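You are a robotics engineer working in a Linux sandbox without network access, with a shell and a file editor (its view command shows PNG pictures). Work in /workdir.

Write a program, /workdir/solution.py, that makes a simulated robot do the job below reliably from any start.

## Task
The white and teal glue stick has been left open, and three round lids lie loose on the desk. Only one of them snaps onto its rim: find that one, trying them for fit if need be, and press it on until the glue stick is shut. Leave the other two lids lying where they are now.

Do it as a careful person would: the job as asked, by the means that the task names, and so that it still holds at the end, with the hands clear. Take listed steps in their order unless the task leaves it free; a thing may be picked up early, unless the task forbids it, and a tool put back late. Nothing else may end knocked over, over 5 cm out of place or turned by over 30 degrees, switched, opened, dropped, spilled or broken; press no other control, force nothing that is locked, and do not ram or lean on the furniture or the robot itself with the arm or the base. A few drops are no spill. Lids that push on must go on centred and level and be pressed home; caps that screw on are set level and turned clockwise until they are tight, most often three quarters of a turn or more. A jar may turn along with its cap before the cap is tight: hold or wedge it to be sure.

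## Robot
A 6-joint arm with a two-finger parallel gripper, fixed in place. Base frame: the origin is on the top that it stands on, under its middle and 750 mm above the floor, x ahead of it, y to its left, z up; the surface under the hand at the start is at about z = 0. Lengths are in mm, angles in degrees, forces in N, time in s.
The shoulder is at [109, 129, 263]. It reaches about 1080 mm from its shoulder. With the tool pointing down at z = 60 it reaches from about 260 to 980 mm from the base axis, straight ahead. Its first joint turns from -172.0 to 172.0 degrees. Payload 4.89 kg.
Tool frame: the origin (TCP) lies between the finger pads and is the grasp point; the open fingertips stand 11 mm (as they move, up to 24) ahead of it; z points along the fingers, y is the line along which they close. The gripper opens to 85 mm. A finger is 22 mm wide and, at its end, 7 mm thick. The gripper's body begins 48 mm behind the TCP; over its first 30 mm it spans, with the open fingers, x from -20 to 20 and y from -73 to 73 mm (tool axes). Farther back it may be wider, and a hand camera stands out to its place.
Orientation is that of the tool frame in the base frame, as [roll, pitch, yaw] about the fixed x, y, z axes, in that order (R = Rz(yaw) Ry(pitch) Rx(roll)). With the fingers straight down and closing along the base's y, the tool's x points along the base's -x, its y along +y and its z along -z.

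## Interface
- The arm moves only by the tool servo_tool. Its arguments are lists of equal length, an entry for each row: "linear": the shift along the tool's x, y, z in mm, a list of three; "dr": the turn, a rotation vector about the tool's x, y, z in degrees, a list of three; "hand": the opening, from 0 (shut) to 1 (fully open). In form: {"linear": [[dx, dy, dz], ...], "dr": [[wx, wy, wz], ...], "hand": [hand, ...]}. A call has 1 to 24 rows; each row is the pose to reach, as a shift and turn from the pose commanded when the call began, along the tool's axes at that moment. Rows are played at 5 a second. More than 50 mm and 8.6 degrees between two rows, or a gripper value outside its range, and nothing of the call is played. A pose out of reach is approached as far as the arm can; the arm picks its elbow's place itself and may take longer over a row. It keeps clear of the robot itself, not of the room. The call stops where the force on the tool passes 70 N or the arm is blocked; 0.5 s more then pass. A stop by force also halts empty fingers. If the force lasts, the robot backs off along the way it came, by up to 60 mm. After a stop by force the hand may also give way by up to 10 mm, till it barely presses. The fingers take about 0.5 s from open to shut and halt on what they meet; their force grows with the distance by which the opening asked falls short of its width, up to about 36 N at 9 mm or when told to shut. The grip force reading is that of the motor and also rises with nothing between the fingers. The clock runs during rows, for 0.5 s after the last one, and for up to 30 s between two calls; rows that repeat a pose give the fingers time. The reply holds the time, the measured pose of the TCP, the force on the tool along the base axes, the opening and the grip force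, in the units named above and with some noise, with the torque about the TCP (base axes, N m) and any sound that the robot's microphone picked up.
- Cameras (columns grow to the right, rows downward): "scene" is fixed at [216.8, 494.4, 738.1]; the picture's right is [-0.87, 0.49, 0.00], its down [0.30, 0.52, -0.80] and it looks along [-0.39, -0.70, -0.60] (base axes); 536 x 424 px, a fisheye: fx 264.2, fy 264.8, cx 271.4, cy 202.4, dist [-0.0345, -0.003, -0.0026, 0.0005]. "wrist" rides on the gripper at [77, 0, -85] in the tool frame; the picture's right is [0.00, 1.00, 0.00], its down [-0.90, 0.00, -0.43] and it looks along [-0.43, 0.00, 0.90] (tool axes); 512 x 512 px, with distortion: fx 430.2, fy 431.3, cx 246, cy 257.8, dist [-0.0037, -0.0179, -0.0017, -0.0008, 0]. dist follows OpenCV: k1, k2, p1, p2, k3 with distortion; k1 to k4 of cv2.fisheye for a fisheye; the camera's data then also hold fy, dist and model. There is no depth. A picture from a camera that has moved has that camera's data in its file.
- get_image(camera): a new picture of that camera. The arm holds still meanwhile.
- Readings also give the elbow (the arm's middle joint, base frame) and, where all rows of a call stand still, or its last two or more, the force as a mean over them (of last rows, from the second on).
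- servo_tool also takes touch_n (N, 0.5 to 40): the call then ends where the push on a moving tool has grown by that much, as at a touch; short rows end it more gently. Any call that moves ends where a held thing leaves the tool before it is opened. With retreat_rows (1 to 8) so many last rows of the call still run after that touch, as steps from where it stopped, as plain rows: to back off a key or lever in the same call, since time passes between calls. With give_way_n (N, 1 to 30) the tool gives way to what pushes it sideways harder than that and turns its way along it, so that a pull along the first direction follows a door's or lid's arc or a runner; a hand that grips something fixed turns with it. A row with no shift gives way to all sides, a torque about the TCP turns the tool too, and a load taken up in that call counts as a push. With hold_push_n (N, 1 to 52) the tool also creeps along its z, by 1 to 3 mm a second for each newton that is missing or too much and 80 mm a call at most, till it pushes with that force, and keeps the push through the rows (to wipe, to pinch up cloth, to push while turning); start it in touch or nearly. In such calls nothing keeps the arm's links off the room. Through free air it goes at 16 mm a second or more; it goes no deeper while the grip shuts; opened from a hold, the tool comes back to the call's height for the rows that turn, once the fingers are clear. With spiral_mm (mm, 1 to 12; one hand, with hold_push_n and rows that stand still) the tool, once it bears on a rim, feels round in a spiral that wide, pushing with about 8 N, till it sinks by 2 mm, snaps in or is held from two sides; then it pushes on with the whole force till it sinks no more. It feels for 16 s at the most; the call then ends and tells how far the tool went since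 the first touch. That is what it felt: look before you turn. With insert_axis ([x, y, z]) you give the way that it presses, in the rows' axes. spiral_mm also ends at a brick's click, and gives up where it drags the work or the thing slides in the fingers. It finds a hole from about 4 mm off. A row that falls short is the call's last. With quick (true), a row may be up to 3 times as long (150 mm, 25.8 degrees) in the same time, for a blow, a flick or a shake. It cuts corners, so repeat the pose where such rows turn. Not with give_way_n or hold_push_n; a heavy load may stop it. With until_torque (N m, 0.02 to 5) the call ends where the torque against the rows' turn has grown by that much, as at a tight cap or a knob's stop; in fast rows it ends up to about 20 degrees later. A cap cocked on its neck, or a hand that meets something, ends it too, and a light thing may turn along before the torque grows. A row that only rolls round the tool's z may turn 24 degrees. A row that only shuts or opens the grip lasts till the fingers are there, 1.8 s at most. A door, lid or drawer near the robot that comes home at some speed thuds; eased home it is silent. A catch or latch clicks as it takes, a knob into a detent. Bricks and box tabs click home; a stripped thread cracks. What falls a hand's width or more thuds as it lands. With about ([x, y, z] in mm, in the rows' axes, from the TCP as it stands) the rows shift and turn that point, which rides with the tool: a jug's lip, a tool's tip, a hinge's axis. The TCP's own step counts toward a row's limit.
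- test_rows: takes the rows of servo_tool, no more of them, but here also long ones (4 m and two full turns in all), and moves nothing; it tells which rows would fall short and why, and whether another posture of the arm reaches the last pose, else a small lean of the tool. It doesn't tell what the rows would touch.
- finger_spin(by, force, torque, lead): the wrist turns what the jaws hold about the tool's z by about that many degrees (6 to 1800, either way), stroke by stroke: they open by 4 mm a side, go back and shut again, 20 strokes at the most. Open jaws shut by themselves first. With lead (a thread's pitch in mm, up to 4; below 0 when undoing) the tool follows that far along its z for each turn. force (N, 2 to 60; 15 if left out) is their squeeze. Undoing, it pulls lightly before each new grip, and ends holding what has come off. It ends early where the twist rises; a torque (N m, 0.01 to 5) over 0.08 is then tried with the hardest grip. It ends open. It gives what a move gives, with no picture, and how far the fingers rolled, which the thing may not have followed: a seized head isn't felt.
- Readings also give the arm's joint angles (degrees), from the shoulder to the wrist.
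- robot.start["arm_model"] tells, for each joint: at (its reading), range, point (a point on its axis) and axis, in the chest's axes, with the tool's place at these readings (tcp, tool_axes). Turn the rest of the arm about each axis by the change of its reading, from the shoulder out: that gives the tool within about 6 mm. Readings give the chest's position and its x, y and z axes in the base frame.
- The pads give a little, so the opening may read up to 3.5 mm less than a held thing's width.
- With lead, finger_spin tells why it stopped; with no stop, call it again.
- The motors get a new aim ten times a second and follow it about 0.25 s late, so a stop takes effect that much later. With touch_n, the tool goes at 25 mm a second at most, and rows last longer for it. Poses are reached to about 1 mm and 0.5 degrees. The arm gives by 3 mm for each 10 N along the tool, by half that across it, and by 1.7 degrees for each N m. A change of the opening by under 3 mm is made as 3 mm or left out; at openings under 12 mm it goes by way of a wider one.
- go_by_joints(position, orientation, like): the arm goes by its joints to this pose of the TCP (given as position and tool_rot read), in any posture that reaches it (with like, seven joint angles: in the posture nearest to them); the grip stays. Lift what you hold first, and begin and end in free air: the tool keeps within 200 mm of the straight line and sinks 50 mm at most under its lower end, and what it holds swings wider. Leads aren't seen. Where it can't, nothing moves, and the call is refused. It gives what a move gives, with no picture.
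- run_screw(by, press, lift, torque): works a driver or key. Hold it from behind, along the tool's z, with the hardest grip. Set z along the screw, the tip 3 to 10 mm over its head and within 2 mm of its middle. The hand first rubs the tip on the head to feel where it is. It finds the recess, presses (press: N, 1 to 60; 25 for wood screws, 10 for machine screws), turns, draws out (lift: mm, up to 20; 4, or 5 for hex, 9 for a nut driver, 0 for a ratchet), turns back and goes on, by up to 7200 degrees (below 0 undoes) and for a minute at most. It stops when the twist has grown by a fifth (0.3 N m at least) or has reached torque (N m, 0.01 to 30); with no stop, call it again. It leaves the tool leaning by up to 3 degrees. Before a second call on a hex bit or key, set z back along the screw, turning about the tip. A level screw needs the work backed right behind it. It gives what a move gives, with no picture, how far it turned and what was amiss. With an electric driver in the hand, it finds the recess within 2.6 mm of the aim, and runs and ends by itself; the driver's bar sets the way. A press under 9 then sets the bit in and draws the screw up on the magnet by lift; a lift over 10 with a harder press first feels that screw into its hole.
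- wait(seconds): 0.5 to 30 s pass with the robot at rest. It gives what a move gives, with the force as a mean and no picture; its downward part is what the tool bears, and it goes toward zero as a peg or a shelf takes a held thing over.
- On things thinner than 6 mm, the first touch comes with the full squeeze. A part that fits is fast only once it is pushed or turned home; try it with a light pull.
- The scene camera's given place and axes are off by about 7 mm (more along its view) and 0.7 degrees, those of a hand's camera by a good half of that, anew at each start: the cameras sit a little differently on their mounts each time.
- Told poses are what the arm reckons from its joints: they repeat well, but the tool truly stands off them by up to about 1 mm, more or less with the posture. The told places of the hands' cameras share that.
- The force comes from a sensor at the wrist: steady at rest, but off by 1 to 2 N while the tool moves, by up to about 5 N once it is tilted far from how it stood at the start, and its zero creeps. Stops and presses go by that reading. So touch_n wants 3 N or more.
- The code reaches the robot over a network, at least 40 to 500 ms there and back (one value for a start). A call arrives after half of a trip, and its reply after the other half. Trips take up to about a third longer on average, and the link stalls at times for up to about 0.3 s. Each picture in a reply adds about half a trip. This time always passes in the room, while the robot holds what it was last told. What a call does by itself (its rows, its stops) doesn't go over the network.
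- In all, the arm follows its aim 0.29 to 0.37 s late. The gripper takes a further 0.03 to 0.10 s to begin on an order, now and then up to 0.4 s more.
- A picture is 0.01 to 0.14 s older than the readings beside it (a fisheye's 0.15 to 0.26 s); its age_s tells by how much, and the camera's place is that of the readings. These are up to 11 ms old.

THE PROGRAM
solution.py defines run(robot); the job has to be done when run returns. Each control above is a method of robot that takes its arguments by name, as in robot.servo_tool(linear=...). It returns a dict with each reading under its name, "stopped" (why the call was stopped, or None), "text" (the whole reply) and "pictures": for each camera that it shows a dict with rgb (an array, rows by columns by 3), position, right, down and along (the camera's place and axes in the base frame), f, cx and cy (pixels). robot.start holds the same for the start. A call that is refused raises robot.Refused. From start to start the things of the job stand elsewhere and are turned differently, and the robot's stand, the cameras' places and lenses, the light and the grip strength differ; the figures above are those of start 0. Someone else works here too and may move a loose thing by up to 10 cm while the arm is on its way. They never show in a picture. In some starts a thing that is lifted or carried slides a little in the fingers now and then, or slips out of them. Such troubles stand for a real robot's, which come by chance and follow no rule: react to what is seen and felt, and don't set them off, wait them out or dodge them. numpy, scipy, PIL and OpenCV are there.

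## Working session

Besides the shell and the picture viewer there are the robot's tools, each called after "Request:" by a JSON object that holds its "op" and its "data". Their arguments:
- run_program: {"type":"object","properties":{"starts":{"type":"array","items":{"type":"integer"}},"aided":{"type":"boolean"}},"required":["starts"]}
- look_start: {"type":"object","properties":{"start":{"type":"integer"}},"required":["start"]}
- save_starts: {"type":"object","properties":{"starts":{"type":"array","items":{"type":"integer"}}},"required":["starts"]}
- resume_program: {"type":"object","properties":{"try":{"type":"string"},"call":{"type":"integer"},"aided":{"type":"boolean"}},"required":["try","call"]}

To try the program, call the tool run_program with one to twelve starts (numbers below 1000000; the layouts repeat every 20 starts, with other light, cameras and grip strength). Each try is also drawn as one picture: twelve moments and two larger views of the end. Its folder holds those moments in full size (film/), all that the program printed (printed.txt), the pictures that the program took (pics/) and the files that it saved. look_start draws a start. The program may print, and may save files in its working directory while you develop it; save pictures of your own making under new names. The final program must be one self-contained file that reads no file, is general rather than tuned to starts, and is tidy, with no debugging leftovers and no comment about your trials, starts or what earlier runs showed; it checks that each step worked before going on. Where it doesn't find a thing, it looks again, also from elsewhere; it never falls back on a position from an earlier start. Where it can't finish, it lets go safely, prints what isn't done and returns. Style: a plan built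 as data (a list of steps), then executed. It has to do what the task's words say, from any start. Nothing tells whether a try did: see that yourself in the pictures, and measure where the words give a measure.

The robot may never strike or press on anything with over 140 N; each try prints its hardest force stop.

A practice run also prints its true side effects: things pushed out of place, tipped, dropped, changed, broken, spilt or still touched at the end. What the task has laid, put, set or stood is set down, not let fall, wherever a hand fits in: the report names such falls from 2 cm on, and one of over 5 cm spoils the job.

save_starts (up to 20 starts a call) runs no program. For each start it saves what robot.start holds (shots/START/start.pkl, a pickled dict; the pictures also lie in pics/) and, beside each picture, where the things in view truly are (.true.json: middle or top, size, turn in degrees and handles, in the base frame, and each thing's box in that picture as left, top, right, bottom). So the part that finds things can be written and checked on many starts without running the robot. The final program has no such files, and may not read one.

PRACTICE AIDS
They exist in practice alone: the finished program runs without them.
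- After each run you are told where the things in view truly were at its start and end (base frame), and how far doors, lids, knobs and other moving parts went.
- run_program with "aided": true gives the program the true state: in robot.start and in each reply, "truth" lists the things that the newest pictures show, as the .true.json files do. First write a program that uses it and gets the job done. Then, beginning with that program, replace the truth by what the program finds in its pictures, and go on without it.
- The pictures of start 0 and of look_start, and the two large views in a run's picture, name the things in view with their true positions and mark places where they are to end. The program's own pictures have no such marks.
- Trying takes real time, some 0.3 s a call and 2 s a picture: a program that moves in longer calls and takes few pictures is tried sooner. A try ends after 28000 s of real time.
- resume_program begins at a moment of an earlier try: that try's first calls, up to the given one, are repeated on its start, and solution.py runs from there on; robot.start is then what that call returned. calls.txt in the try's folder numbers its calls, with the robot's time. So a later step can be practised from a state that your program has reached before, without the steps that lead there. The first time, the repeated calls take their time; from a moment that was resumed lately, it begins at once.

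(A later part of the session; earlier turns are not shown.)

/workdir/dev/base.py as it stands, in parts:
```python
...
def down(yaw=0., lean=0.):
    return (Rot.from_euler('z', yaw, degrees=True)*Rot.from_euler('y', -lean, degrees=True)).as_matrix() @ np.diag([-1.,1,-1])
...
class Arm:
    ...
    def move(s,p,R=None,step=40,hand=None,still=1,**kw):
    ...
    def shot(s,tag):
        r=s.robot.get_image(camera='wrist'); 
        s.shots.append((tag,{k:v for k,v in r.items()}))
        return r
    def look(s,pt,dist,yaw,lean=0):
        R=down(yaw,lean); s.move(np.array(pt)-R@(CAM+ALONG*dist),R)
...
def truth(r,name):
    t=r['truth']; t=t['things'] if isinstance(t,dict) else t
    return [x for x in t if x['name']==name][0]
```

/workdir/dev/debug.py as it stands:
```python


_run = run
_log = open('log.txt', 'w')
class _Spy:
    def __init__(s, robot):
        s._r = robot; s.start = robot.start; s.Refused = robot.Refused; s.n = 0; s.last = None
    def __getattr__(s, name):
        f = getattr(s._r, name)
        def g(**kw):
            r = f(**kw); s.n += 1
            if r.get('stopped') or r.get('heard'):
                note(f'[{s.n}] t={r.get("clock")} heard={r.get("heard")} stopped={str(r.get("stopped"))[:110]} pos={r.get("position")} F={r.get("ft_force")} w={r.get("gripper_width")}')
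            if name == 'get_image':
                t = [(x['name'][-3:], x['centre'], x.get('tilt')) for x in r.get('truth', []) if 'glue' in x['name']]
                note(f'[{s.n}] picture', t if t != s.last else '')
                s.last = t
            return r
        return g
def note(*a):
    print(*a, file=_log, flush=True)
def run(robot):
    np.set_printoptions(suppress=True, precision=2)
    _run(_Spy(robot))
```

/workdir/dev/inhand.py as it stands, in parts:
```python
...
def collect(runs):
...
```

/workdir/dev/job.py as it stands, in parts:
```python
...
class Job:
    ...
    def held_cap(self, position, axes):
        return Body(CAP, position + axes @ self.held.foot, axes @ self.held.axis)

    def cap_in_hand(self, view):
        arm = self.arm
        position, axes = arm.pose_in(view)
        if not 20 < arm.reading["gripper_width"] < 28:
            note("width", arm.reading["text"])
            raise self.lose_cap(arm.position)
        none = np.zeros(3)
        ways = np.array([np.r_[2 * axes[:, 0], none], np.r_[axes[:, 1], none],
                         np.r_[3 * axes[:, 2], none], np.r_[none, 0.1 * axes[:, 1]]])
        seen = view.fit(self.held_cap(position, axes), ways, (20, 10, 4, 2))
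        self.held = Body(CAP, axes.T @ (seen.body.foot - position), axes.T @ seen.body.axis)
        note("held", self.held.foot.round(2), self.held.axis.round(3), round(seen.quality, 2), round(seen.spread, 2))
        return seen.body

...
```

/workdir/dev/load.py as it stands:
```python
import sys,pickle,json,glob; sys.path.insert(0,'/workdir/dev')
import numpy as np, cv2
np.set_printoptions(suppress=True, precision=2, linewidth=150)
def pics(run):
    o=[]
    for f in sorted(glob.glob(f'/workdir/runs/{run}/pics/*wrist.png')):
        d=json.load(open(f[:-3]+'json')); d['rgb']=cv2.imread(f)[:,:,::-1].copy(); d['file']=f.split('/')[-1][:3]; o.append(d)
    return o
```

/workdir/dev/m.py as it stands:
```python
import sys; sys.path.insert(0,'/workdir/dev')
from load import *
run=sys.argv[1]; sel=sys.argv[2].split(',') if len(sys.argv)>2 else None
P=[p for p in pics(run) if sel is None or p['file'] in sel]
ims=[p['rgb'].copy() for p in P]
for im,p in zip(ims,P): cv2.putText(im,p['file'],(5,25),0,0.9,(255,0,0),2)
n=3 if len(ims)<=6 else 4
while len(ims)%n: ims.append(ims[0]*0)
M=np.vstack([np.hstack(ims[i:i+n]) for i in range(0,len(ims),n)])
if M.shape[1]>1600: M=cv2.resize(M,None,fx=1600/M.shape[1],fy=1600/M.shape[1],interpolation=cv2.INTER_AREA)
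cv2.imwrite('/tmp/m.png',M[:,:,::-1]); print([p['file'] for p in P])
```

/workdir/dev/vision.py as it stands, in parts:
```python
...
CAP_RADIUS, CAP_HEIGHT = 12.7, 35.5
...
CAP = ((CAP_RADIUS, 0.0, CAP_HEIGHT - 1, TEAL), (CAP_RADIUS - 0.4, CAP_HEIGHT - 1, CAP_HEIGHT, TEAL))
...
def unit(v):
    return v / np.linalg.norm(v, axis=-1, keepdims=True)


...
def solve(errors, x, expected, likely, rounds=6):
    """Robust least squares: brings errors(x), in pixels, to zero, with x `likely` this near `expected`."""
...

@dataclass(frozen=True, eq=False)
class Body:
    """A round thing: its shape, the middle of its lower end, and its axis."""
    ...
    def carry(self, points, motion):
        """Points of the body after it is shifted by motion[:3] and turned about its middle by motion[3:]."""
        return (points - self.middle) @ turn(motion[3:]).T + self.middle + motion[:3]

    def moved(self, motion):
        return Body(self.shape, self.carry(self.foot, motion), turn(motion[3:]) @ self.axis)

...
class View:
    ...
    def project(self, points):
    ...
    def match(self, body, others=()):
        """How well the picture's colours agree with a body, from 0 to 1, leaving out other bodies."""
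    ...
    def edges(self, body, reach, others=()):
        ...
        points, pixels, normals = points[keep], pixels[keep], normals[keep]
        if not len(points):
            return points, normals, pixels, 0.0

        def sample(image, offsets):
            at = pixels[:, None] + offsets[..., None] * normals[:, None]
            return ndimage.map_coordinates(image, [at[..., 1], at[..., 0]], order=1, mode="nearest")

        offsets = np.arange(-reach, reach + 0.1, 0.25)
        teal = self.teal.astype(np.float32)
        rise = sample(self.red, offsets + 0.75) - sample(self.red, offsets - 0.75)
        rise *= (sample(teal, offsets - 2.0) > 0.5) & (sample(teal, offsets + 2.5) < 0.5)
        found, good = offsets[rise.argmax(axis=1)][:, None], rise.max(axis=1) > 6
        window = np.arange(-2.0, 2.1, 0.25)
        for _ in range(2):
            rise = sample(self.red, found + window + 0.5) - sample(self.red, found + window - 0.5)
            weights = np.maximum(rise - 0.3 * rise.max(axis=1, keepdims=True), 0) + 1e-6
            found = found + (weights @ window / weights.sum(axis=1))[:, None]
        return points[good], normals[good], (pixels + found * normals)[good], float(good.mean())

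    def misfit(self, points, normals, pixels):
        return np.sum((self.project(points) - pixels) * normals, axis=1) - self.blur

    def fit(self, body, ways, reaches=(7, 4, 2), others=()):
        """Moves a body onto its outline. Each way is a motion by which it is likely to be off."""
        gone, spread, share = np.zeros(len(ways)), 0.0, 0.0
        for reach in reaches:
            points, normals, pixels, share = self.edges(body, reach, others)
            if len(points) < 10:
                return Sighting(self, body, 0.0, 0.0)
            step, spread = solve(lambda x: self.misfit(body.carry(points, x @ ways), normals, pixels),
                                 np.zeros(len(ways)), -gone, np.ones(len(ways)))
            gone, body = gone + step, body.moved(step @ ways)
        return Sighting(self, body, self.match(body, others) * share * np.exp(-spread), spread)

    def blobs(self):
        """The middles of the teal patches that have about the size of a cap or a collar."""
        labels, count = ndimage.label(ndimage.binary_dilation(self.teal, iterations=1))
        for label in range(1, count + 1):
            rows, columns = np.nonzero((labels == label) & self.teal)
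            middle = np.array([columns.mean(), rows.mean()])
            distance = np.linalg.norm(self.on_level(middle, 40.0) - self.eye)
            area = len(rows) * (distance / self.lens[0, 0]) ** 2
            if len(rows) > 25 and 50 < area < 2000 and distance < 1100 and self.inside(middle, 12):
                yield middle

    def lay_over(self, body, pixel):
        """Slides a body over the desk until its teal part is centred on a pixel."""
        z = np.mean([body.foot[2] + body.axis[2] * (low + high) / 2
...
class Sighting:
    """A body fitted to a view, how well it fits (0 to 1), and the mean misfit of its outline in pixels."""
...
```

View /tmp/m.png

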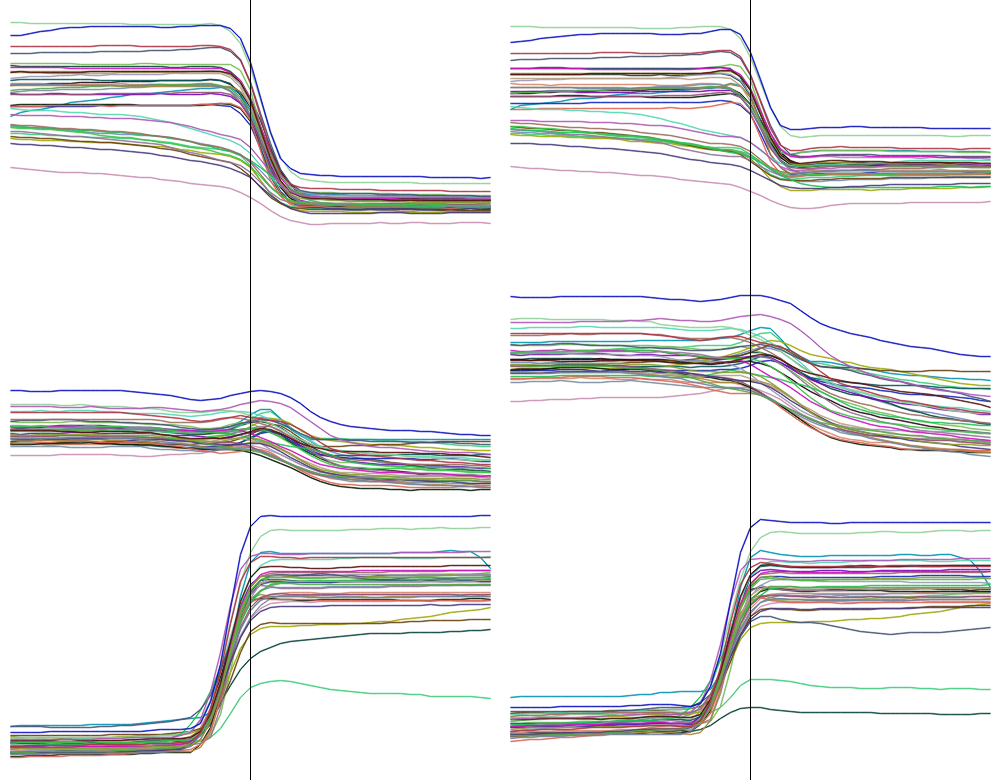

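```bash
cd /workdir; cp dev/vision.py dev/vision_v2.py; cp dev/job.py dev/job_v2.py; python3 - <<'E'
s=open('dev/vision.py').read()
old=s[s.index("        def sample(image, offsets):"):s.index("    def misfit(self")]
new='''        offsets = np.arange(-reach, reach + 0.1, 0.25)
        teal = self.teal.astype(np.float32)
        rise = self.rise(pixels, normals, offsets)
        rise *= sample(teal, pixels, normals, offsets - 2.0) > 0.5
        rise *= sample(teal, pixels, normals, offsets + 2.5) < 0.5
        found = self.steepest(pixels, normals, offsets[rise.argmax(axis=1)])
        good = rise.max(axis=1) > 6
        return points[good], normals[good], found[good], float(good.mean())

    def rise(self, pixels, normals, offsets, span=1.5):
        """How much brighter the picture gets along the normals, at these offsets from the pixels."""
        return (sample(self.red, pixels, normals, offsets + span / 2)
                - sample(self.red, pixels, normals, offsets - span / 2))

    def steepest(self, pixels, normals, offsets):
        """The exact places of edges that lie at about these offsets from the pixels."""
        window = np.arange(-2.0, 2.1, 0.25)
        for _ in range(2):
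            rise = self.rise(pixels, normals, offsets[:, None] + window, 1.0)
            weights = np.maximum(rise - 0.3 * rise.max(axis=1, keepdims=True), 0) + 1e-6
            offsets = offsets + weights @ window / weights.sum(axis=1)
        return pixels + offsets[:, None] * normals

    def arc(self, centre, points, reach):
        """Finds an arc round `centre` that is dark inside, up to `reach` pixels from where it is expected."""
        pixels = self.project(points)
        normals = unit(np.gradient(pixels, axis=0)[:, ::-1] * [1, -1])
        normals *= np.sign(np.sum(normals * (pixels - self.project(centre))))
        way = unit(normals.mean(axis=0))
        offsets = np.arange(-reach, reach + 0.1, 0.5)
        rise = self.rise(pixels, np.tile(way, (len(pixels), 1)), offsets, 3.0).mean(axis=0)
        innermost = np.argmax((rise >= 0.5 * rise.max()) & (rise == ndimage.maximum_filter1d(rise, 9)))
        found = self.steepest(pixels + offsets[innermost] * way, normals, np.zeros(len(pixels)))
        return points, normals, found

    def fit_held(self, cap, ways):
        """Fits the cap between the fingers by the arcs that stand clear of them: its mouth and its top's edge."""
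        gone = np.zeros(len(ways))
        for reaches in ((36, 36), (4, 4, 20), (3, 3, 3), (1, 1, 1)):
            near = unit(np.cross(cap.axis, np.cross(self.eye - cap.foot, cap.axis)))
            angles = np.radians(np.arange(-48, 49, 3))[:, None]
            out = np.cos(angles) * near + np.sin(angles) * np.cross(cap.axis, near)
            top = cap.foot + CAP_HEIGHT * cap.axis
            circles = [(cap.foot, CAP_RADIUS), (top, 0.4 - CAP_RADIUS), (top, CAP_RADIUS - RIM_IN)]
            arcs = [self.arc(centre, centre + radius * out, reach)
                    for (centre, radius), reach in zip(circles, reaches)]
            points, normals, pixels = map(np.vstack, zip(*arcs))
            step, spread = solve(lambda x: self.misfit(cap.carry(points, x @ ways), normals, pixels),
                                 np.zeros(len(ways)), -gone, np.ones(len(ways)))
            gone, cap = gone + step, cap.moved(step @ ways)
        return Sighting(self, cap, self.match(cap) * np.exp(-spread), spread)

'''
s=s.replace(old,new)
s=s.replace('''@dataclass(frozen=True, eq=False)
class Body:''','''RIM_IN = 0.6


def sample(image, pixels, normals, offsets):
    """The image's values along a line through each pixel."""
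    at = pixels[:, None] + offsets[..., None] * normals[:, None]
    return ndimage.map_coordinates(image, [at[..., 1], at[..., 0]], order=1, mode="nearest")


@dataclass(frozen=True, eq=False)
class Body:''')
open('dev/vision.py','w').write(s)
E
cat > dev/t6.py <<'E'
import sys; sys.path.insert(0,'/workdir/dev')
from inhand import *
import vision
runs=[r for r in sorted(os.listdir('/workdir/runs')) if r[:3] in('010','011')]
D=collect(runs)
if len(sys.argv)>1: vision.RIM_IN=float(sys.argv[1])
R=[]
for d in D:
    v,axes,pos=d['view'],d['axes'],d['pos']; none=np.zeros(3)
    ways=np.array([np.r_[3*axes[:,0],none],np.r_[axes[:,1],none],np.r_[5*axes[:,2],none],np.r_[none,3*axes[:,1]]])
    s=v.fit_held(Body(CAP,pos+axes@d['first'],axes@d['axis']),ways)
    f=axes.T@(s.body.foot-pos); a=axes.T@s.body.axis
    tilt=np.degrees(a[0]-d['axis'][0])
    R.append([*(f-d['first']),tilt])
    print(d['run'][4:],d['pic']['file'],'new-first',f-d['first'],'tilt %.2f q %.2f s %.2f'%(tilt,s.quality,s.spread),'old-first',d['old'][:3]-d['first'])
R=np.array(R); print(np.median(R,0),R.std(0))
E
python3 dev/t6.py
```

```text
start10 021 new-first [-0.18 -1.01  0.26] tilt -0.33 q 0.59 s 0.29 old-first [-0.03 -1.09 -0.02]
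start10 024 new-first [-0.27 -1.05  0.29] tilt -0.18 q 0.64 s 0.22 old-first [-0.13 -1.09  0.07]
start10 026 new-first [-0.26 -1.01  0.3 ] tilt -0.24 q 0.63 s 0.23 old-first [-0.12 -1.07  0.07]
start3 020 new-first [-0.18 -0.19  0.16] tilt -0.12 q 0.60 s 0.22 old-first [-0.19 -0.16  0.12]
start3 022 new-first [-0.28 -0.19  0.14] tilt 0.24 q 0.59 s 0.25 old-first [-0.3  -0.14  0.2 ]
start3 025 new-first [-0.26 -0.12 -3.65] tilt 0.08 q 0.52 s 0.33 old-first [-0.33 -0.06 -3.55]
start4 021 new-first [-0.35  1.4   0.55] tilt -0.22 q 0.67 s 0.31 old-first [-0.33  1.41  0.46]
start4 023 new-first [-0.25  1.43  0.32] tilt 0.01 q 0.77 s 0.14 old-first [-0.31  1.41  0.43]
start4 026 new-first [-0.25  1.47  0.32] tilt -0.03 q 0.53 s 0.37 old-first [-0.28  1.46  0.4 ]
start6 021 new-first [-0.15 -0.04  0.17] tilt -0.30 q 0.67 s 0.26 old-first [-0.1  -0.06  0.05]
start6 023 new-first [-0.17  0.01  0.13] tilt -0.06 q 0.69 s 0.25 old-first [-0.11 -0.04  0.07]
start6 025 new-first [-0.18  0.04  0.14] tilt -0.08 q 0.60 s 0.29 old-first [-0.08  0.09  0.03]
start8 021 new-first [-0.18 -0.64  0.2 ] tilt 0.02 q 0.63 s 0.28 old-first [-0.33 -0.92  0.42]
start8 024 new-first [-0.2  -0.64  0.22] tilt 0.06 q 0.71 s 0.19 old-first [-0.31 -0.85  0.4 ]
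start8 026 new-first [-0.19 -0.62  0.24] tilt -0.01 q 0.60 s 0.29 old-first [-0.04 -0.65  0.07]
start9 021 new-first [-0.27 -1.2  -0.13] tilt -0.41 q 0.58 s 0.30 old-first [-0.15 -1.17 -0.36]
start9 023 new-first [-0.11 -1.06 -0.24] tilt -0.23 q 0.59 s 0.27 old-first [ 0.06 -0.94 -0.52]
start9 026 new-first [-0.1  -1.04 -0.28] tilt -0.13 q 0.61 s 0.20 old-first [ 0.05 -0.94 -0.51]
start11 020 new-first [-0.22  1.12  0.18] tilt -0.10 q 0.55 s 0.34 old-first [-0.25  1.12  0.19]
start11 022 new-first [-0.3   1.05  0.11] tilt 0.34 q 0.50 s 0.42 old-first [-0.42  1.09  0.36]
start11 025 new-first [-0.26  1.   -0.01] tilt 0.58 q 0.58 s 0.29 old-first [-0.41  1.07  0.37]
start12 021 new-first [-0.3   0.83  0.47] tilt -0.44 q 0.52 s 0.30 old-first [ 5.01  1.32 -4.57]
start12 023 new-first [-0.35  0.86 -2.18] tilt -0.01 q 0.60 s 0.22 old-first [-0.34  0.85 -2.2 ]
start12 026 new-first [-0.36  0.86 -5.95] tilt 0.33 q 0.44 s 0.33 old-first [-0.4   0.74 -5.81]
start13 021 new-first [-0.07  0.13  0.73] tilt -0.21 q 0.62 s 0.25 old-first [-0.11  0.03  0.7 ]
start13 024 new-first [-0.18  0.14  0.76] tilt 0.02 q 0.57 s 0.30 old-first [-0.16  0.06  0.74]
start13 026 new-first [-0.09  0.06  0.53] tilt 0.50 q 0.56 s 0.30 old-first [-0.15  0.08  0.73]
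start14 026 new-first [-0.15  0.64  0.04] tilt -0.23 q 0.66 s 0.20 old-first [-0.11  0.71 -0.12]
start14 028 new-first [-0.29  0.73  0.14] tilt -0.01 q 0.55 s 0.34 old-first [-0.23  0.75  0.04]
start14 031 new-first [-0.13  0.6  -0.28] tilt 0.70 q 0.48 s 0.40 old-first [-0.21  0.74  0.04]
start5 021 new-first [-0.28  0.46  0.71] tilt -0.18 q 0.54 s 0.35 old-first [-0.26  0.31  0.65]
start5 023 new-first [-0.27  0.44  0.66] tilt -0.02 q 0.61 s 0.22 old-first [-0.24  0.36  0.63]
start5 026 new-first [-0.25  0.43  0.59] tilt 0.10 q 0.60 s 0.26 old-first [-0.26  0.37  0.64]
start7 021 new-first [-0.23  0.04  0.2 ] tilt -0.53 q 0.53 s 0.39 old-first [ 0.04  0.14 -0.28]
start7 024 new-first [-0.29  0.06  0.21] tilt -0.40 q 0.56 s 0.32 old-first [-0.21  0.03 -0.02]
start7 026 new-first [-0.24  0.1   0.05] tilt -0.03 q 0.61 s 0.32 old-first [-0.23 -0.04  0.04]
[-0.24  0.08  0.19 -0.05] [0.07 0.76 1.26 0.27]
```

```bash
cd /workdir; cat > dev/t7.py <<'E'
import sys; sys.path.insert(0,'/workdir/dev')
from inhand import *
runs=[r for r in sorted(os.listdir('/workdir/runs')) if r[:3] in('010','011')]
D=collect(runs); rng=np.random.default_rng(0)
for sx,sz,st in [(3,4,4),(5,7,8),(6,10,15)]:
  R=[]
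  for d in D:
    v,axes,pos=d['view'],d['axes'],d['pos']; none=np.zeros(3)
    ways=np.array([np.r_[3*axes[:,0],none],np.r_[axes[:,1],none],np.r_[5*axes[:,2],none],np.r_[none,5*axes[:,1]]])
    ref=v.fit_held(Body(CAP,pos+axes@d['first'],axes@d['axis']),ways).body
    for k in range(5):
        m=np.r_[axes@(rng.uniform(-1,1,3)*[sx,0.3,sz]),axes[:,1]*rng.uniform(-st,st)]
        s=v.fit_held(ref.moved(m),ways)
        R.append([np.linalg.norm(s.body.foot-ref.foot),np.degrees(np.linalg.norm(s.body.axis-ref.axis)),s.quality,s.spread])
  R=np.array(R); bad=(R[:,0]>0.5)|(R[:,1]>1.5)
  print((sx,sz,st),'bad',bad.sum(),'of',len(R),'good max',R[~bad].max(0),'min q',R[~bad,2].min()); print(R[bad][np.argsort(-R[bad,2])][:8])
E
python3 dev/t7.py
```

```text
(3, 4, 4) bad 0 of 180 good max [0.06 0.1  0.77 0.42] min q 0.42671295052252783
[]
(5, 7, 8) bad 0 of 180 good max [0.08 0.13 0.77 0.42] min q 0.4269574856389389
[]
(6, 10, 15) bad 12 of 180 good max [0.07 0.13 0.77 0.42] min q 0.42407352554887484
[[1.45 2.93 0.52 0.37]
 [1.78 3.25 0.51 0.41]
 [1.6  3.01 0.48 0.44]
 [1.6  3.   0.48 0.44]
 [4.97 8.64 0.46 0.45]
 [1.84 3.54 0.46 0.5 ]
 [5.2  1.88 0.35 0.71]
 [8.72 2.99 0.32 0.74]]
```

```bash
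cd /workdir; python3 - <<'E'
s=open('dev/vision.py').read()
s=s.replace('''        gone = np.zeros(len(ways))
        for reaches in ((36, 36), (4, 4, 20), (3, 3, 3), (1, 1, 1)):''','''        still = np.zeros(len(ways))
        for reaches in ((36, 36), (4, 4, 24), (4, 4, 8), (3, 3, 3), (1, 1, 1)):''')
s=s.replace('''                                 np.zeros(len(ways)), -gone, np.ones(len(ways)))
            gone, cap = gone + step, cap.moved(step @ ways)''','''                                 still, still, np.ones(len(ways)))
            cap = cap.moved(step @ ways)''')
open('dev/vision.py','w').write(s)
E
python3 dev/t7.py; python3 dev/t6.py | tail -1; cut -c1-100 runs/011_start5/calls.txt | sed -n 15,30p; cat dev/base.py | head -60
```

```text
(3, 4, 4) bad 0 of 180 good max [0.05 0.09 0.77 0.42] min q 0.424648736056655
[]
(5, 7, 8) bad 0 of 180 good max [0.07 0.11 0.77 0.42] min q 0.4247079247699406
[]
(6, 10, 15) bad 6 of 180 good max [0.07 0.11 0.77 0.42] min q 0.4243590286978625
[[ 5.19  1.87  0.35  0.71]
 [ 8.66  2.97  0.32  0.74]
 [10.96  4.13  0.29  0.77]
 [12.01 14.49  0.29  0.86]
 [16.72  6.37  0.27  0.78]
 [13.58 29.35  0.27  0.91]]
[-0.24  0.08  0.2  -0.05] [0.07 0.77 1.26 0.27]
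15 24.1 s get_image
16 25.7 s servo_tool
17 25.9 s get_image
18 28.4 s servo_tool
19 28.6 s get_image
20 31.5 s servo_tool
21 31.7 s get_image
22 34.6 s servo_tool
23 34.8 s get_image
24 36.2 s servo_tool
25 36.4 s get_image
26 37.9 s servo_tool
27 38.3 s get_image
28 40.9 s servo_tool
29 44.5 s servo_tool
30 46.4 s servo_tool
import numpy as np, cv2, pickle
from scipy.spatial.transform import Rotation as Rot

def rot_of(r): return Rot.from_euler('xyz', r['tool_rot'], degrees=True).as_matrix()
def down(yaw=0., lean=0.):
    return (Rot.from_euler('z', yaw, degrees=True)*Rot.from_euler('y', -lean, degrees=True)).as_matrix() @ np.diag([-1.,1,-1])
CAM=np.array([77.,0,-85]); ALONG=np.array([-.432,0,.902])
class Arm:
    def __init__(s, robot):
        s.robot=robot; s.r=robot.start; s.hand=1.; s.shots=[]
    @property
    def p(s): return np.array(s.r['position'],float)
    @property
    def R(s): return rot_of(s.r)
    def move(s,p,R=None,step=40,hand=None,still=1,**kw):
        if hand is not None: s.hand=hand
        R0=s.R; R=R0 if R is None else R
        d=R0.T@(np.array(p,float)-s.p); w=Rot.from_matrix(R0.T@R).as_rotvec(degrees=True)
        n=int(max(1,np.ceil(np.linalg.norm(d)/step),np.ceil(np.linalg.norm(w)/8)))
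        if n>22:
            f=.5
            s.move(s.p+R0@d*f,R0@Rot.from_rotvec(w*f,degrees=True).as_matrix(),step,still=0,**kw)
            return s.move(p,R,step,still=still,**kw)
        fr=[(i+1)/n for i in range(n)]+[1.]*still
        s.r=s.robot.servo_tool(linear=[(d*f).tolist() for f in fr],dr=[(w*f).tolist() for f in fr],hand=[s.hand]*len(fr),**kw)
        return s.r
    def shot(s,tag):
        r=s.robot.get_image(camera='wrist'); 
        s.shots.append((tag,{k:v for k,v in r.items()}))
        return r
    def look(s,pt,dist,yaw,lean=0):
        R=down(yaw,lean); s.move(np.array(pt)-R@(CAM+ALONG*dist),R)
    def say(s,tag):
        print(tag,'|',s.r['text'].replace('\n',' ; '), '| keys',list(s.r.keys()) if tag=='first' else '')
def truth(r,name):
    t=r['truth']; t=t['things'] if isinstance(t,dict) else t
    return [x for x in t if x['name']==name][0]
```

```bash
cd /workdir; cat > dev/e6.py <<'E'

def run(robot):
    np.set_printoptions(suppress=True, precision=1)
    a=Arm(robot); a.hand=0.
    p=a.p; R=a.R
    d=R.T@np.array([-30.,-25,0])
    a.r=robot.servo_tool(linear=[(d*k).tolist() for k in (1,2,3,3,3,3,3,3)],dr=[[0,0,0]]*8,hand=[0,.45,.45,.45,.45,.45,.45,.45])
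    print(a.r['text'][-200:])
    a.hand=1
    a.move(a.p+[0,0,200]); r=a.shot('x'); t=truth(r,'glue stick cap'); print(t)
    c=np.array(t['centre'])
    for yaw,lean in [(0,0),(-60,-20),(60,-20),(-120,-20),(0,60)]:
        a.look(c,230,yaw,lean); r=a.shot('y'); 
    print(truth(r,'glue stick cap'))
E
cat dev/base.py dev/e6.py > solution.py
```

```text
(no output)
```

Request:
{"op": "resume_program", "data": {"try": "011_start5", "call": 21, "aided": true}}

```text
start 5: the program ran to its end; ended at 47 s after 14 calls; force stops 0; side effects: none; picture: runs/012_start5/film.png
truly, at the start (base frame, mm): glue stick middle [376.0, 110.0, 41.0], turned -97.0 degrees; ticket booth sticker middle [581.0, 333.0, 6.0], turned 0.0 degrees; long piece of twine middle [530.0, 328.0, 5.0]; scrapbook page middle [470.0, 346.0, 2.0], turned -5.0 degrees; heart sticker middle [450.0, 303.0, 2.0], turned 0.0 degrees; short piece of twine middle [413.0, 291.0, 3.0]; lid middle [620.0, 60.0, 8.0], turned 0.0 degrees; glue stick cap middle [520.0, 10.0, 18.0], turned 0.0 degrees; self-adhesive button middle [785.0, 320.0, 3.0], turned 0.0 degrees; self-adhesive button middle [835.0, 325.0, 3.0], turned 25.0 degrees; card middle [830.0, 410.0, 0.0], turned 4.0 degrees; self-adhesive button middle [885.0, 315.0, 3.0], turned 50.0 degrees; fairground print paper scrap middle [550.0, 578.0, 0.0], its own corners [[493.0, 548.0, 0.0], [612.0, 563.0, 0.0], [607.0, 608.0, 0.0], [488.0, 593.0, 0.0]], 100% lying open; word print paper scrap middle [605.0, 590.0, 1.0], its own corners [[567.0, 591.0, 1.0], [631.0, 562.0, 0.0], [643.0, 589.0, 0.0], [579.0, 618.0, 1.0]], 100% lying open
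truly, at the end (base frame, mm): glue stick middle [376.0, 110.0, 41.0], turned -97.0 degrees; glue stick cap middle [267.0, 21.0, 33.0], turned 16.0 degrees; lid middle [270.0, 40.0, 8.0], turned 0.0 degrees; film strip paper middle [160.0, 243.0, 0.0], its own corners [[152.0, 216.0, 0.0], [184.0, 227.0, 0.0], [169.0, 270.0, 0.0], [136.0, 260.0, 0.0]], 100% lying open; backing card middle [98.0, 269.0, 2.0], its own corners [[27.0, 222.0, 1.0], [154.0, 208.0, 1.0], [170.0, 314.0, 3.0], [39.0, 331.0, 4.0]], 100% lying open; brown tape roll middle [214.0, 337.0, 3.0], turned 0.0 degrees; lid middle [620.0, 60.0, 8.0], turned 0.0 degrees; scrapbook page middle [470.0, 346.0, 2.0], turned -5.0 degrees; thin tape roll middle [193.0, 417.0, 3.0], turned 0.0 degrees
rt by 16.0 mm and 0.0 degrees)
joints allow a turn about the tool's z of: [210.0, -130.0]
chest position: [0.0, -0.1, 263.1]
chest axes: [[1.0, 0.0, 0.0], [0.0, 1.0, 0.0], [0.0, 0.0, 1.0]]
heard: thud
{'name': 'glue stick cap', 'centre': [267.0, 21.0, 33.0], 'size': [25.0, 25.0, 35.0], 'yaw': 16.0, 'tilt': 0, 'foot_top_z': [15.0, 50.0]}
{'name': 'glue stick cap', 'centre': [267.0, 21.0, 33.0], 'size': [25.0, 25.0, 35.0], 'yaw': 16.0, 'tilt': 0, 'foot_top_z': [15.0, 50.0]}
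```

```bash
cd /workdir; cat > dev/e6.py <<'E'

def run(robot):
    np.set_printoptions(suppress=True, precision=1)
    a=Arm(robot); a.hand=0.
    a.move([520,-60,135],down(0,60)); a.move([520,-60,36],step=20)
    a.move(a.p,hand=0.6); a.move(a.p+[0,0,200],hand=1)
    a.move(a.p,down(0,0)); r=a.shot('x'); t=truth(r,'glue stick cap'); print(t)
    c=np.array(t['centre'])
    for yaw,lean,dist in [(0,0,230),(-60,-20,230),(60,-20,230),(-120,-20,230),(-170,-15,230),(0,60,230),(0,26,220),(30,0,450)]:
        a.look(c,dist,yaw,lean); r=a.shot('y'); 
    print(truth(r,'glue stick cap'))
E
cat dev/base.py dev/e6.py > solution.py
```

```text
(no output)
```

Request:
{"op": "resume_program", "data": {"try": "011_start5", "call": 21, "aided": true}}

```text
start 5: the program ran to its end; ended at 71 s after 23 calls; force stops 0; side effects: none; picture: runs/013_start5/film.png
truly, at the start (base frame, mm): glue stick middle [376.0, 110.0, 41.0], turned -97.0 degrees; ticket booth sticker middle [581.0, 333.0, 6.0], turned 0.0 degrees; long piece of twine middle [530.0, 328.0, 5.0]; scrapbook page middle [470.0, 346.0, 2.0], turned -5.0 degrees; heart sticker middle [450.0, 303.0, 2.0], turned 0.0 degrees; short piece of twine middle [413.0, 291.0, 3.0]; lid middle [620.0, 60.0, 8.0], turned 0.0 degrees; glue stick cap middle [520.0, 10.0, 18.0], turned 0.0 degrees; self-adhesive button middle [785.0, 320.0, 3.0], turned 0.0 degrees; self-adhesive button middle [835.0, 325.0, 3.0], turned 25.0 degrees; card middle [830.0, 410.0, 0.0], turned 4.0 degrees; self-adhesive button middle [885.0, 315.0, 3.0], turned 50.0 degrees; fairground print paper scrap middle [550.0, 578.0, 0.0], its own corners [[493.0, 548.0, 0.0], [612.0, 563.0, 0.0], [607.0, 608.0, 0.0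], [488.0, 593.0, 0.0]], 100% lying open; word print paper scrap middle [605.0, 590.0, 1.0], its own corners [[567.0, 591.0, 1.0], [631.0, 562.0, 0.0], [643.0, 589.0, 0.0], [579.0, 618.0, 1.0]], 100% lying open
truly, at the end (base frame, mm): glue stick middle [376.0, 110.0, 41.0], turned -97.0 degrees; glue stick cap middle [538.0, -58.0, 18.0], turned 10.0 degrees; lid middle [270.0, 40.0, 8.0], turned 0.0 degrees; lid middle [620.0, 60.0, 8.0], turned 0.0 degrees
{'name': 'glue stick cap', 'centre': [538.0, -58.0, 18.0], 'size': [25.0, 25.0, 35.0], 'yaw': 10.0, 'tilt': 0, 'foot_top_z': [0.0, 35.0]}
{'name': 'glue stick cap', 'centre': [538.0, -58.0, 18.0], 'size': [25.0, 25.0, 35.0], 'yaw': 10.0, 'tilt': 0, 'foot_top_z': [0.0, 35.0]}
```

```bash
cd /workdir; python3 dev/m.py 013_start5
```

```text
['028', '035', '038', '040', '043', '047', '049', '052', '054', '057']
```

```bash
cd /workdir; cut -c1-200 runs/013_start5/calls.txt | tail -24 | head -8; python3 - <<'E'
import cv2
im=cv2.imread('/workdir/runs/013_start5/film.png'); print(im.shape); cv2.imwrite('/tmp/f.png',im[:600])
E
```

```text
21 31.7 s get_image
22 33.5 s servo_tool
23 36.1 s servo_tool
24 37.6 s servo_tool
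25 39.6 s servo_tool
26 41.5 s servo_tool
27 41.8 s get_image
28 43.5 s servo_tool
(1000, 1280, 3)
```

View /tmp/f.png

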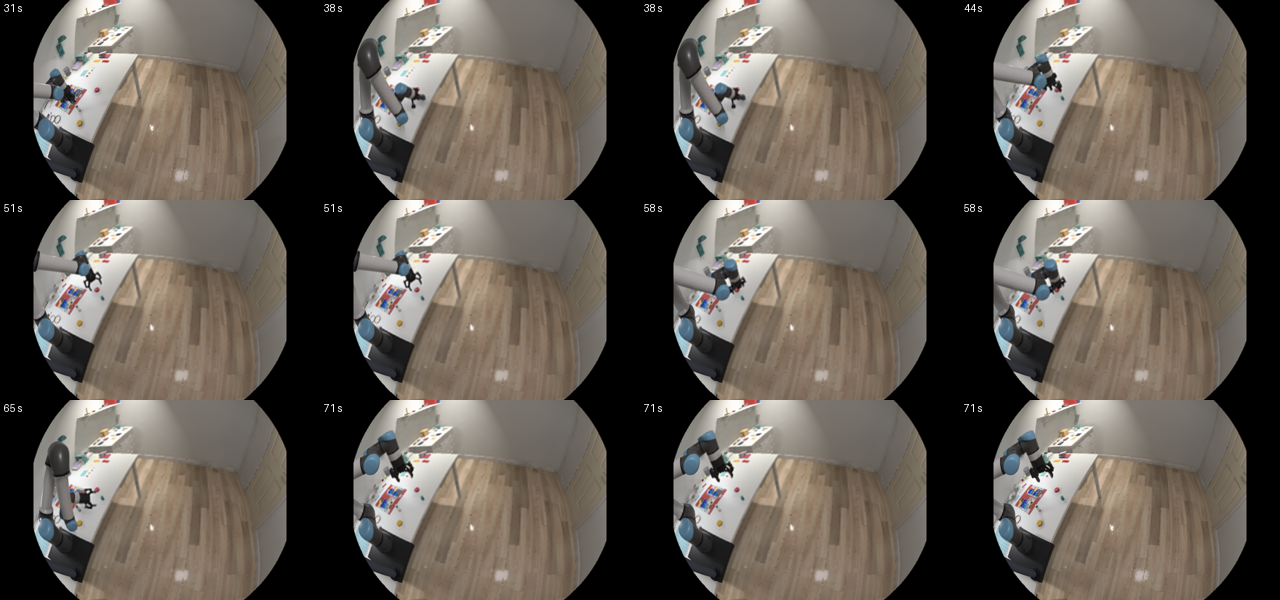

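```bash
cd /workdir; cat > dev/e6.py <<'E'

def run(robot):
    np.set_printoptions(suppress=True, precision=1)
    a=Arm(robot); a.hand=48/85
    def tell(tag):
        r=a.shot(tag); t=truth(r,'glue stick cap'); print(tag,t['centre'],t['tilt'],t['yaw'],a.r['position'],a.r['ft_force'],a.r['gripper_width'],a.r.get('stopped'),a.r.get('heard')); return np.array(t['centre'])
    c=tell('start')
    R=down(0,-35)
    p=np.array([c[0]+6,c[1],30]); a.move(p+[0,0,100],R); a.move(p,step=10,touch_n=6); tell('down'); a.move(a.p,hand=0); tell('grip')
    a.move(p+[0,0,70]); a.move([520,-60,100],down(0,55)); tell('turned')
    a.move([520,-60,20],step=6,touch_n=4); tell('laid')
    a.move(a.p,hand=30/85); a.move(a.p,hand=48/85); tell('open'); a.move(a.p+[0,0,200],hand=48/85); a.hand=1
    a.move(a.p,down(0,0)); c=tell('x')
    for yaw,lean,dist in [(0,0,230),(-60,-20,230),(60,-20,230),(-120,-20,230),(-170,-15,230),(0,60,230),(0,26,220),(30,0,450)]:
        a.look(c,dist,yaw,lean); r=a.shot('y'); 
    print(truth(r,'glue stick cap'))
E
cat dev/base.py dev/e6.py > solution.py
```

```text
(no output)
```

Request:
{"op": "resume_program", "data": {"try": "011_start5", "call": 13, "aided": true}}

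```text
start 5: the program ran to its end; ended at 70 s after 34 calls; force stops 0; side effects: glue stick/cap tipped; picture: runs/014_start5/film.png
truly, at the start (base frame, mm): glue stick middle [376.0, 110.0, 41.0], turned -97.0 degrees; ticket booth sticker middle [581.0, 333.0, 6.0], turned 0.0 degrees; long piece of twine middle [530.0, 328.0, 5.0]; scrapbook page middle [470.0, 346.0, 2.0], turned -5.0 degrees; heart sticker middle [450.0, 303.0, 2.0], turned 0.0 degrees; short piece of twine middle [413.0, 291.0, 3.0]; lid middle [620.0, 60.0, 8.0], turned 0.0 degrees; glue stick cap middle [520.0, 10.0, 18.0], turned 0.0 degrees; self-adhesive button middle [785.0, 320.0, 3.0], turned 0.0 degrees; self-adhesive button middle [835.0, 325.0, 3.0], turned 25.0 degrees; card middle [830.0, 410.0, 0.0], turned 4.0 degrees; self-adhesive button middle [885.0, 315.0, 3.0], turned 50.0 degrees; fairground print paper scrap middle [550.0, 578.0, 0.0], its own corners [[493.0, 548.0, 0.0], [612.0, 563.0, 0.0], [607.0, 608.0, 0.0], [488.0, 593.0, 0.0]], 100% lying open; word print paper scrap middle [605.0, 590.0, 1.0], its own corners [[567.0, 591.0, 1.0], [631.0, 562.0, 0.0], [643.0, 589.0, 0.0], [579.0, 618.0, 1.0]], 100% lying open
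truly, at the end (base frame, mm): glue stick middle [376.0, 110.0, 41.0], turned -97.0 degrees; glue stick cap middle [532.0, -60.0, 13.0], turned -90.0 degrees; lid middle [620.0, 60.0, 8.0], turned 0.0 degrees; lid middle [270.0, 40.0, 8.0], turned 0.0 degrees; scrapbook page middle [470.0, 346.0, 2.0], turned -5.0 degrees; ticket booth sticker middle [581.0, 333.0, 6.0], turned 0.0 degrees; film strip paper middle [160.0, 243.0, 0.0], its own corners [[152.0, 216.0, 0.0], [184.0, 227.0, 0.0], [169.0, 270.0, 0.0], [136.0, 260.0, 0.0]], 100% lying open
start [520.0, 10.0, 18.0] 0 0.0 [518.5, 10.4, 115.0] [0.0, -0.1, 0.5] 47.9 None None
down [520.0, 10.0, 18.0] 0 0.0 [525.6, 10.4, 28.9] [-2.1, 1.4, -0.6] 47.9 None None
grip [520.0, 10.0, 18.0] 0 0.0 [525.8, 10.3, 29.2] [-2.2, 1.4, -0.4] 24.4 None None
turned [532.0, -60.0, 94.0] 89 -36.0 [520.4, -60.4, 100.2] [1.1, -1.5, 1.2] 24.4 None None
laid [532.0, -60.0, 88.0] 89 -36.0 [520.6, -59.9, 93.5] [1.5, -1.7, 1.2] 24.4 None None
open [532.0, -60.0, 13.0] 90 -90.0 [520.6, -59.9, 93.5] [1.4, -1.6, 1.2] 48.7 None None
x [532.0, -60.0, 13.0] 90 -90.0 [519.3, -59.8, 293.9] [-0.2, -0.4, -0.3] 85.1 None None
{'name': 'glue stick cap', 'centre': [532.0, -60.0, 13.0], 'size': [25.0, 25.0, 35.0], 'yaw': -90.0, 'tilt': 90, 'foot_top_z': [-1.0, 26.0]}
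```

```bash
cd /workdir; python3 dev/m.py 014_start5
```

```text
['018', '022', '024', '028', '030', '033', '037', '040', '042', '045', '049', '051', '054', '056', '058']
```

View /tmp/m.png

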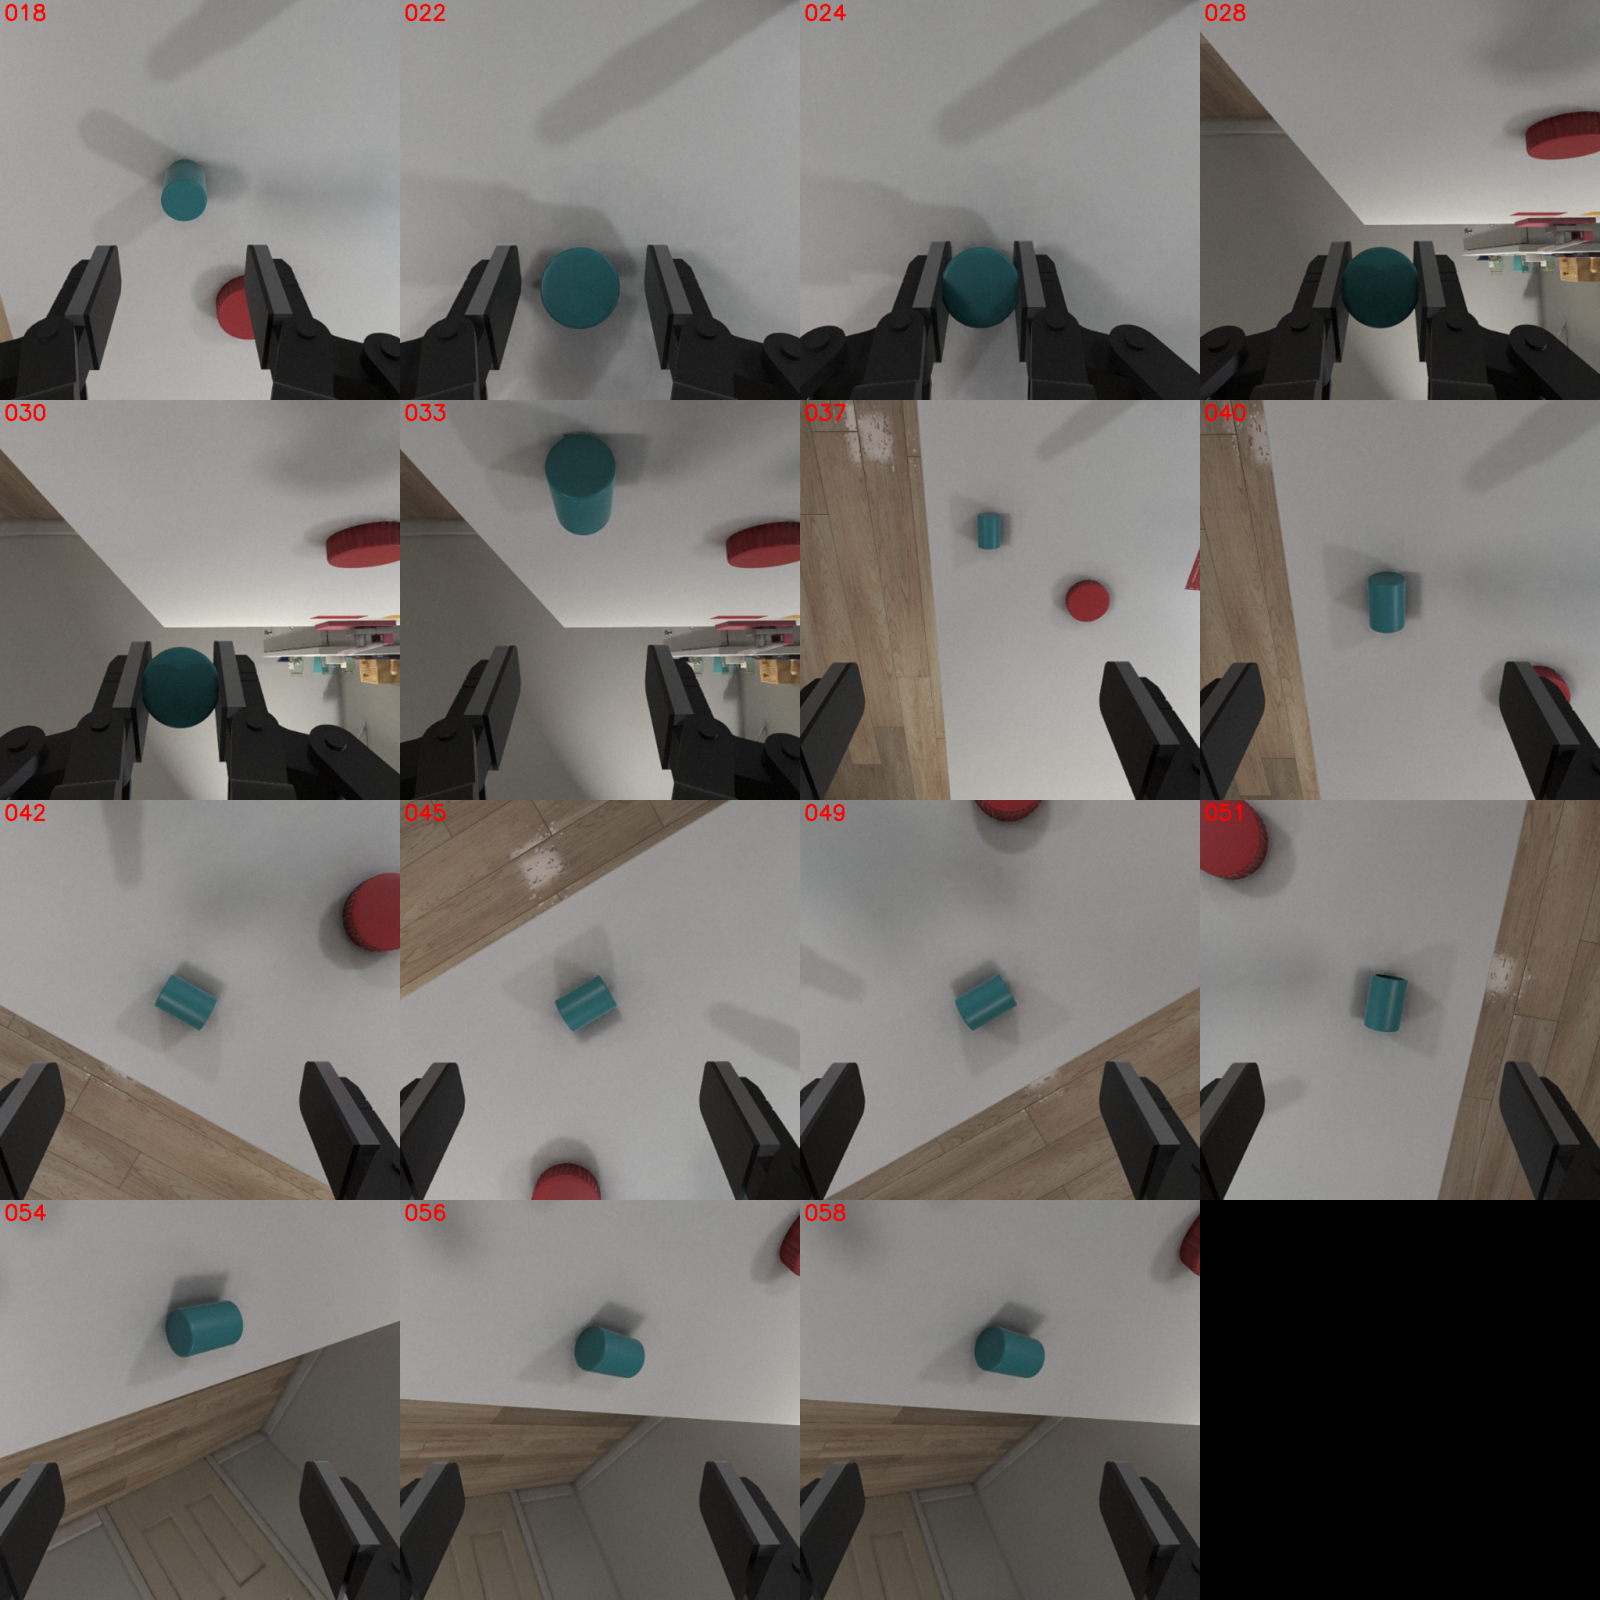

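```bash
cd /workdir; cat > dev/e7.py <<'E'

def run(robot):
    np.set_printoptions(suppress=True, precision=1)
    a=Arm(robot); a.hand=48/85
    def test(p,R):
        R0=a.R; rows=[(np.array([p[0],p[1],135.]),R),(np.array(p,float),R)]
        r=robot.test_rows(linear=[(R0.T@(q-a.p)).tolist() for q,_ in rows],dr=[Rot.from_matrix(R0.T@Q).as_rotvec(degrees=True).tolist() for _,Q in rows],hand=[.5,.5])
        return r
    r=test([520,-60,25],down(0,55)); print(r)
    for yaw in (0,90,-90,150):
      for lean in (55,45,-35,-45):
        print(yaw,lean,test([520,-60,25],down(yaw,lean))['text'][:140].replace('\n',' ; '))
E
cat dev/base.py dev/e7.py > solution.py
```

```text
(no output)
```

Request:
{"op": "resume_program", "data": {"try": "011_start5", "call": 13}}

```text
start 5: the program ran to its end; ended at 23 s after 17 calls; force stops 0; side effects: none; picture: runs/015_start5/film.png
truly, at the start (base frame, mm): glue stick middle [376.0, 110.0, 41.0], turned -97.0 degrees; ticket booth sticker middle [581.0, 333.0, 6.0], turned 0.0 degrees; long piece of twine middle [530.0, 328.0, 5.0]; scrapbook page middle [470.0, 346.0, 2.0], turned -5.0 degrees; heart sticker middle [450.0, 303.0, 2.0], turned 0.0 degrees; short piece of twine middle [413.0, 291.0, 3.0]; lid middle [620.0, 60.0, 8.0], turned 0.0 degrees; glue stick cap middle [520.0, 10.0, 18.0], turned 0.0 degrees; self-adhesive button middle [785.0, 320.0, 3.0], turned 0.0 degrees; self-adhesive button middle [835.0, 325.0, 3.0], turned 25.0 degrees; card middle [830.0, 410.0, 0.0], turned 4.0 degrees; self-adhesive button middle [885.0, 315.0, 3.0], turned 50.0 degrees; fairground print paper scrap middle [550.0, 578.0, 0.0], its own corners [[493.0, 548.0, 0.0], [612.0, 563.0, 0.0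], [607.0, 608.0, 0.0], [488.0, 593.0, 0.0]], 100% lying open; word print paper scrap middle [605.0, 590.0, 1.0], its own corners [[567.0, 591.0, 1.0], [631.0, 562.0, 0.0], [643.0, 589.0, 0.0], [579.0, 618.0, 1.0]], 100% lying open
truly, at the end (base frame, mm): glue stick middle [376.0, 110.0, 41.0], turned -97.0 degrees; glue stick cap middle [520.0, 10.0, 18.0], turned 0.0 degrees; lid middle [620.0, 60.0, 8.0], turned 0.0 degrees; lid middle [270.0, 40.0, 8.0], turned 0.0 degrees; scrapbook page middle [470.0, 346.0, 2.0], turned -5.0 degrees; ticket booth sticker middle [581.0, 333.0, 6.0], turned 0.0 degrees; film strip paper middle [160.0, 243.0, 0.0], its own corners [[152.0, 216.0, 0.0], [184.0, 227.0, 0.0], [169.0, 270.0, 0.0], [136.0, 260.0, 0.0]], 100% lying open
{'stopped': None, 'text': "would fall short: row 2 (row 2: the arm would meet the robot's body; short by 70.0 mm and 0.0 degrees; no clear posture reaches the last pose from here; it does with the tool turned by [-9.0, 0.0, -12.0] degrees about the base axes)", 'would fall short': "row 2 (row 2: the arm would meet the robot's body; short by 70.0 mm and 0.0 degrees; no clear posture reaches the last pose from here; it does with the tool turned by [-9.0, 0.0, -12.0] degrees about the base axes)", 'pictures': {}}
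0 55 would fall short: row 2 (row 2: the arm would meet the robot's body; short by 70.0 mm and 0.0 degrees; no clear posture reaches the last pos
0 45 every row is in reach
0 -35 every row is in reach
0 -45 every row is in reach
90 55 every row is in reach
90 45 every row is in reach
90 -35 every row is in reach
90 -45 every row is in reach
-90 55 every row is in reach
-90 45 every row is in reach
-90 -35 every row is in reach
-90 -45 every row is in reach
150 55 would fall short: row 2 (row 2: joint 6 at its end (1 is at the shoulder); short by 86.0 mm and 2.0 degrees; another posture of the arm reac
150 45 every row is in reach
150 -35 every row is in reach
150 -45 every row is in reach
```

```bash
cd /workdir; python3 - <<'E'
s=open('dev/job.py').read()
s=s.replace('''        ways = np.array([np.r_[2 * axes[:, 0], none], np.r_[axes[:, 1], none],
                         np.r_[3 * axes[:, 2], none], np.r_[none, 0.1 * axes[:, 1]]])
        seen = view.fit(self.held_cap(position, axes), ways, (20, 10, 4, 2))''','''        ways = np.array([np.r_[3 * axes[:, 0], none], np.r_[axes[:, 1], none],
                         np.r_[5 * axes[:, 2], none], np.r_[none, 5 * axes[:, 1]]])
        seen = view.fit_held(self.held_cap(position, axes), ways)''')
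open('dev/job.py','w').write(s)
E
cat dev/vision.py dev/job.py dev/debug.py > solution.py
```

```text
(no output)
```

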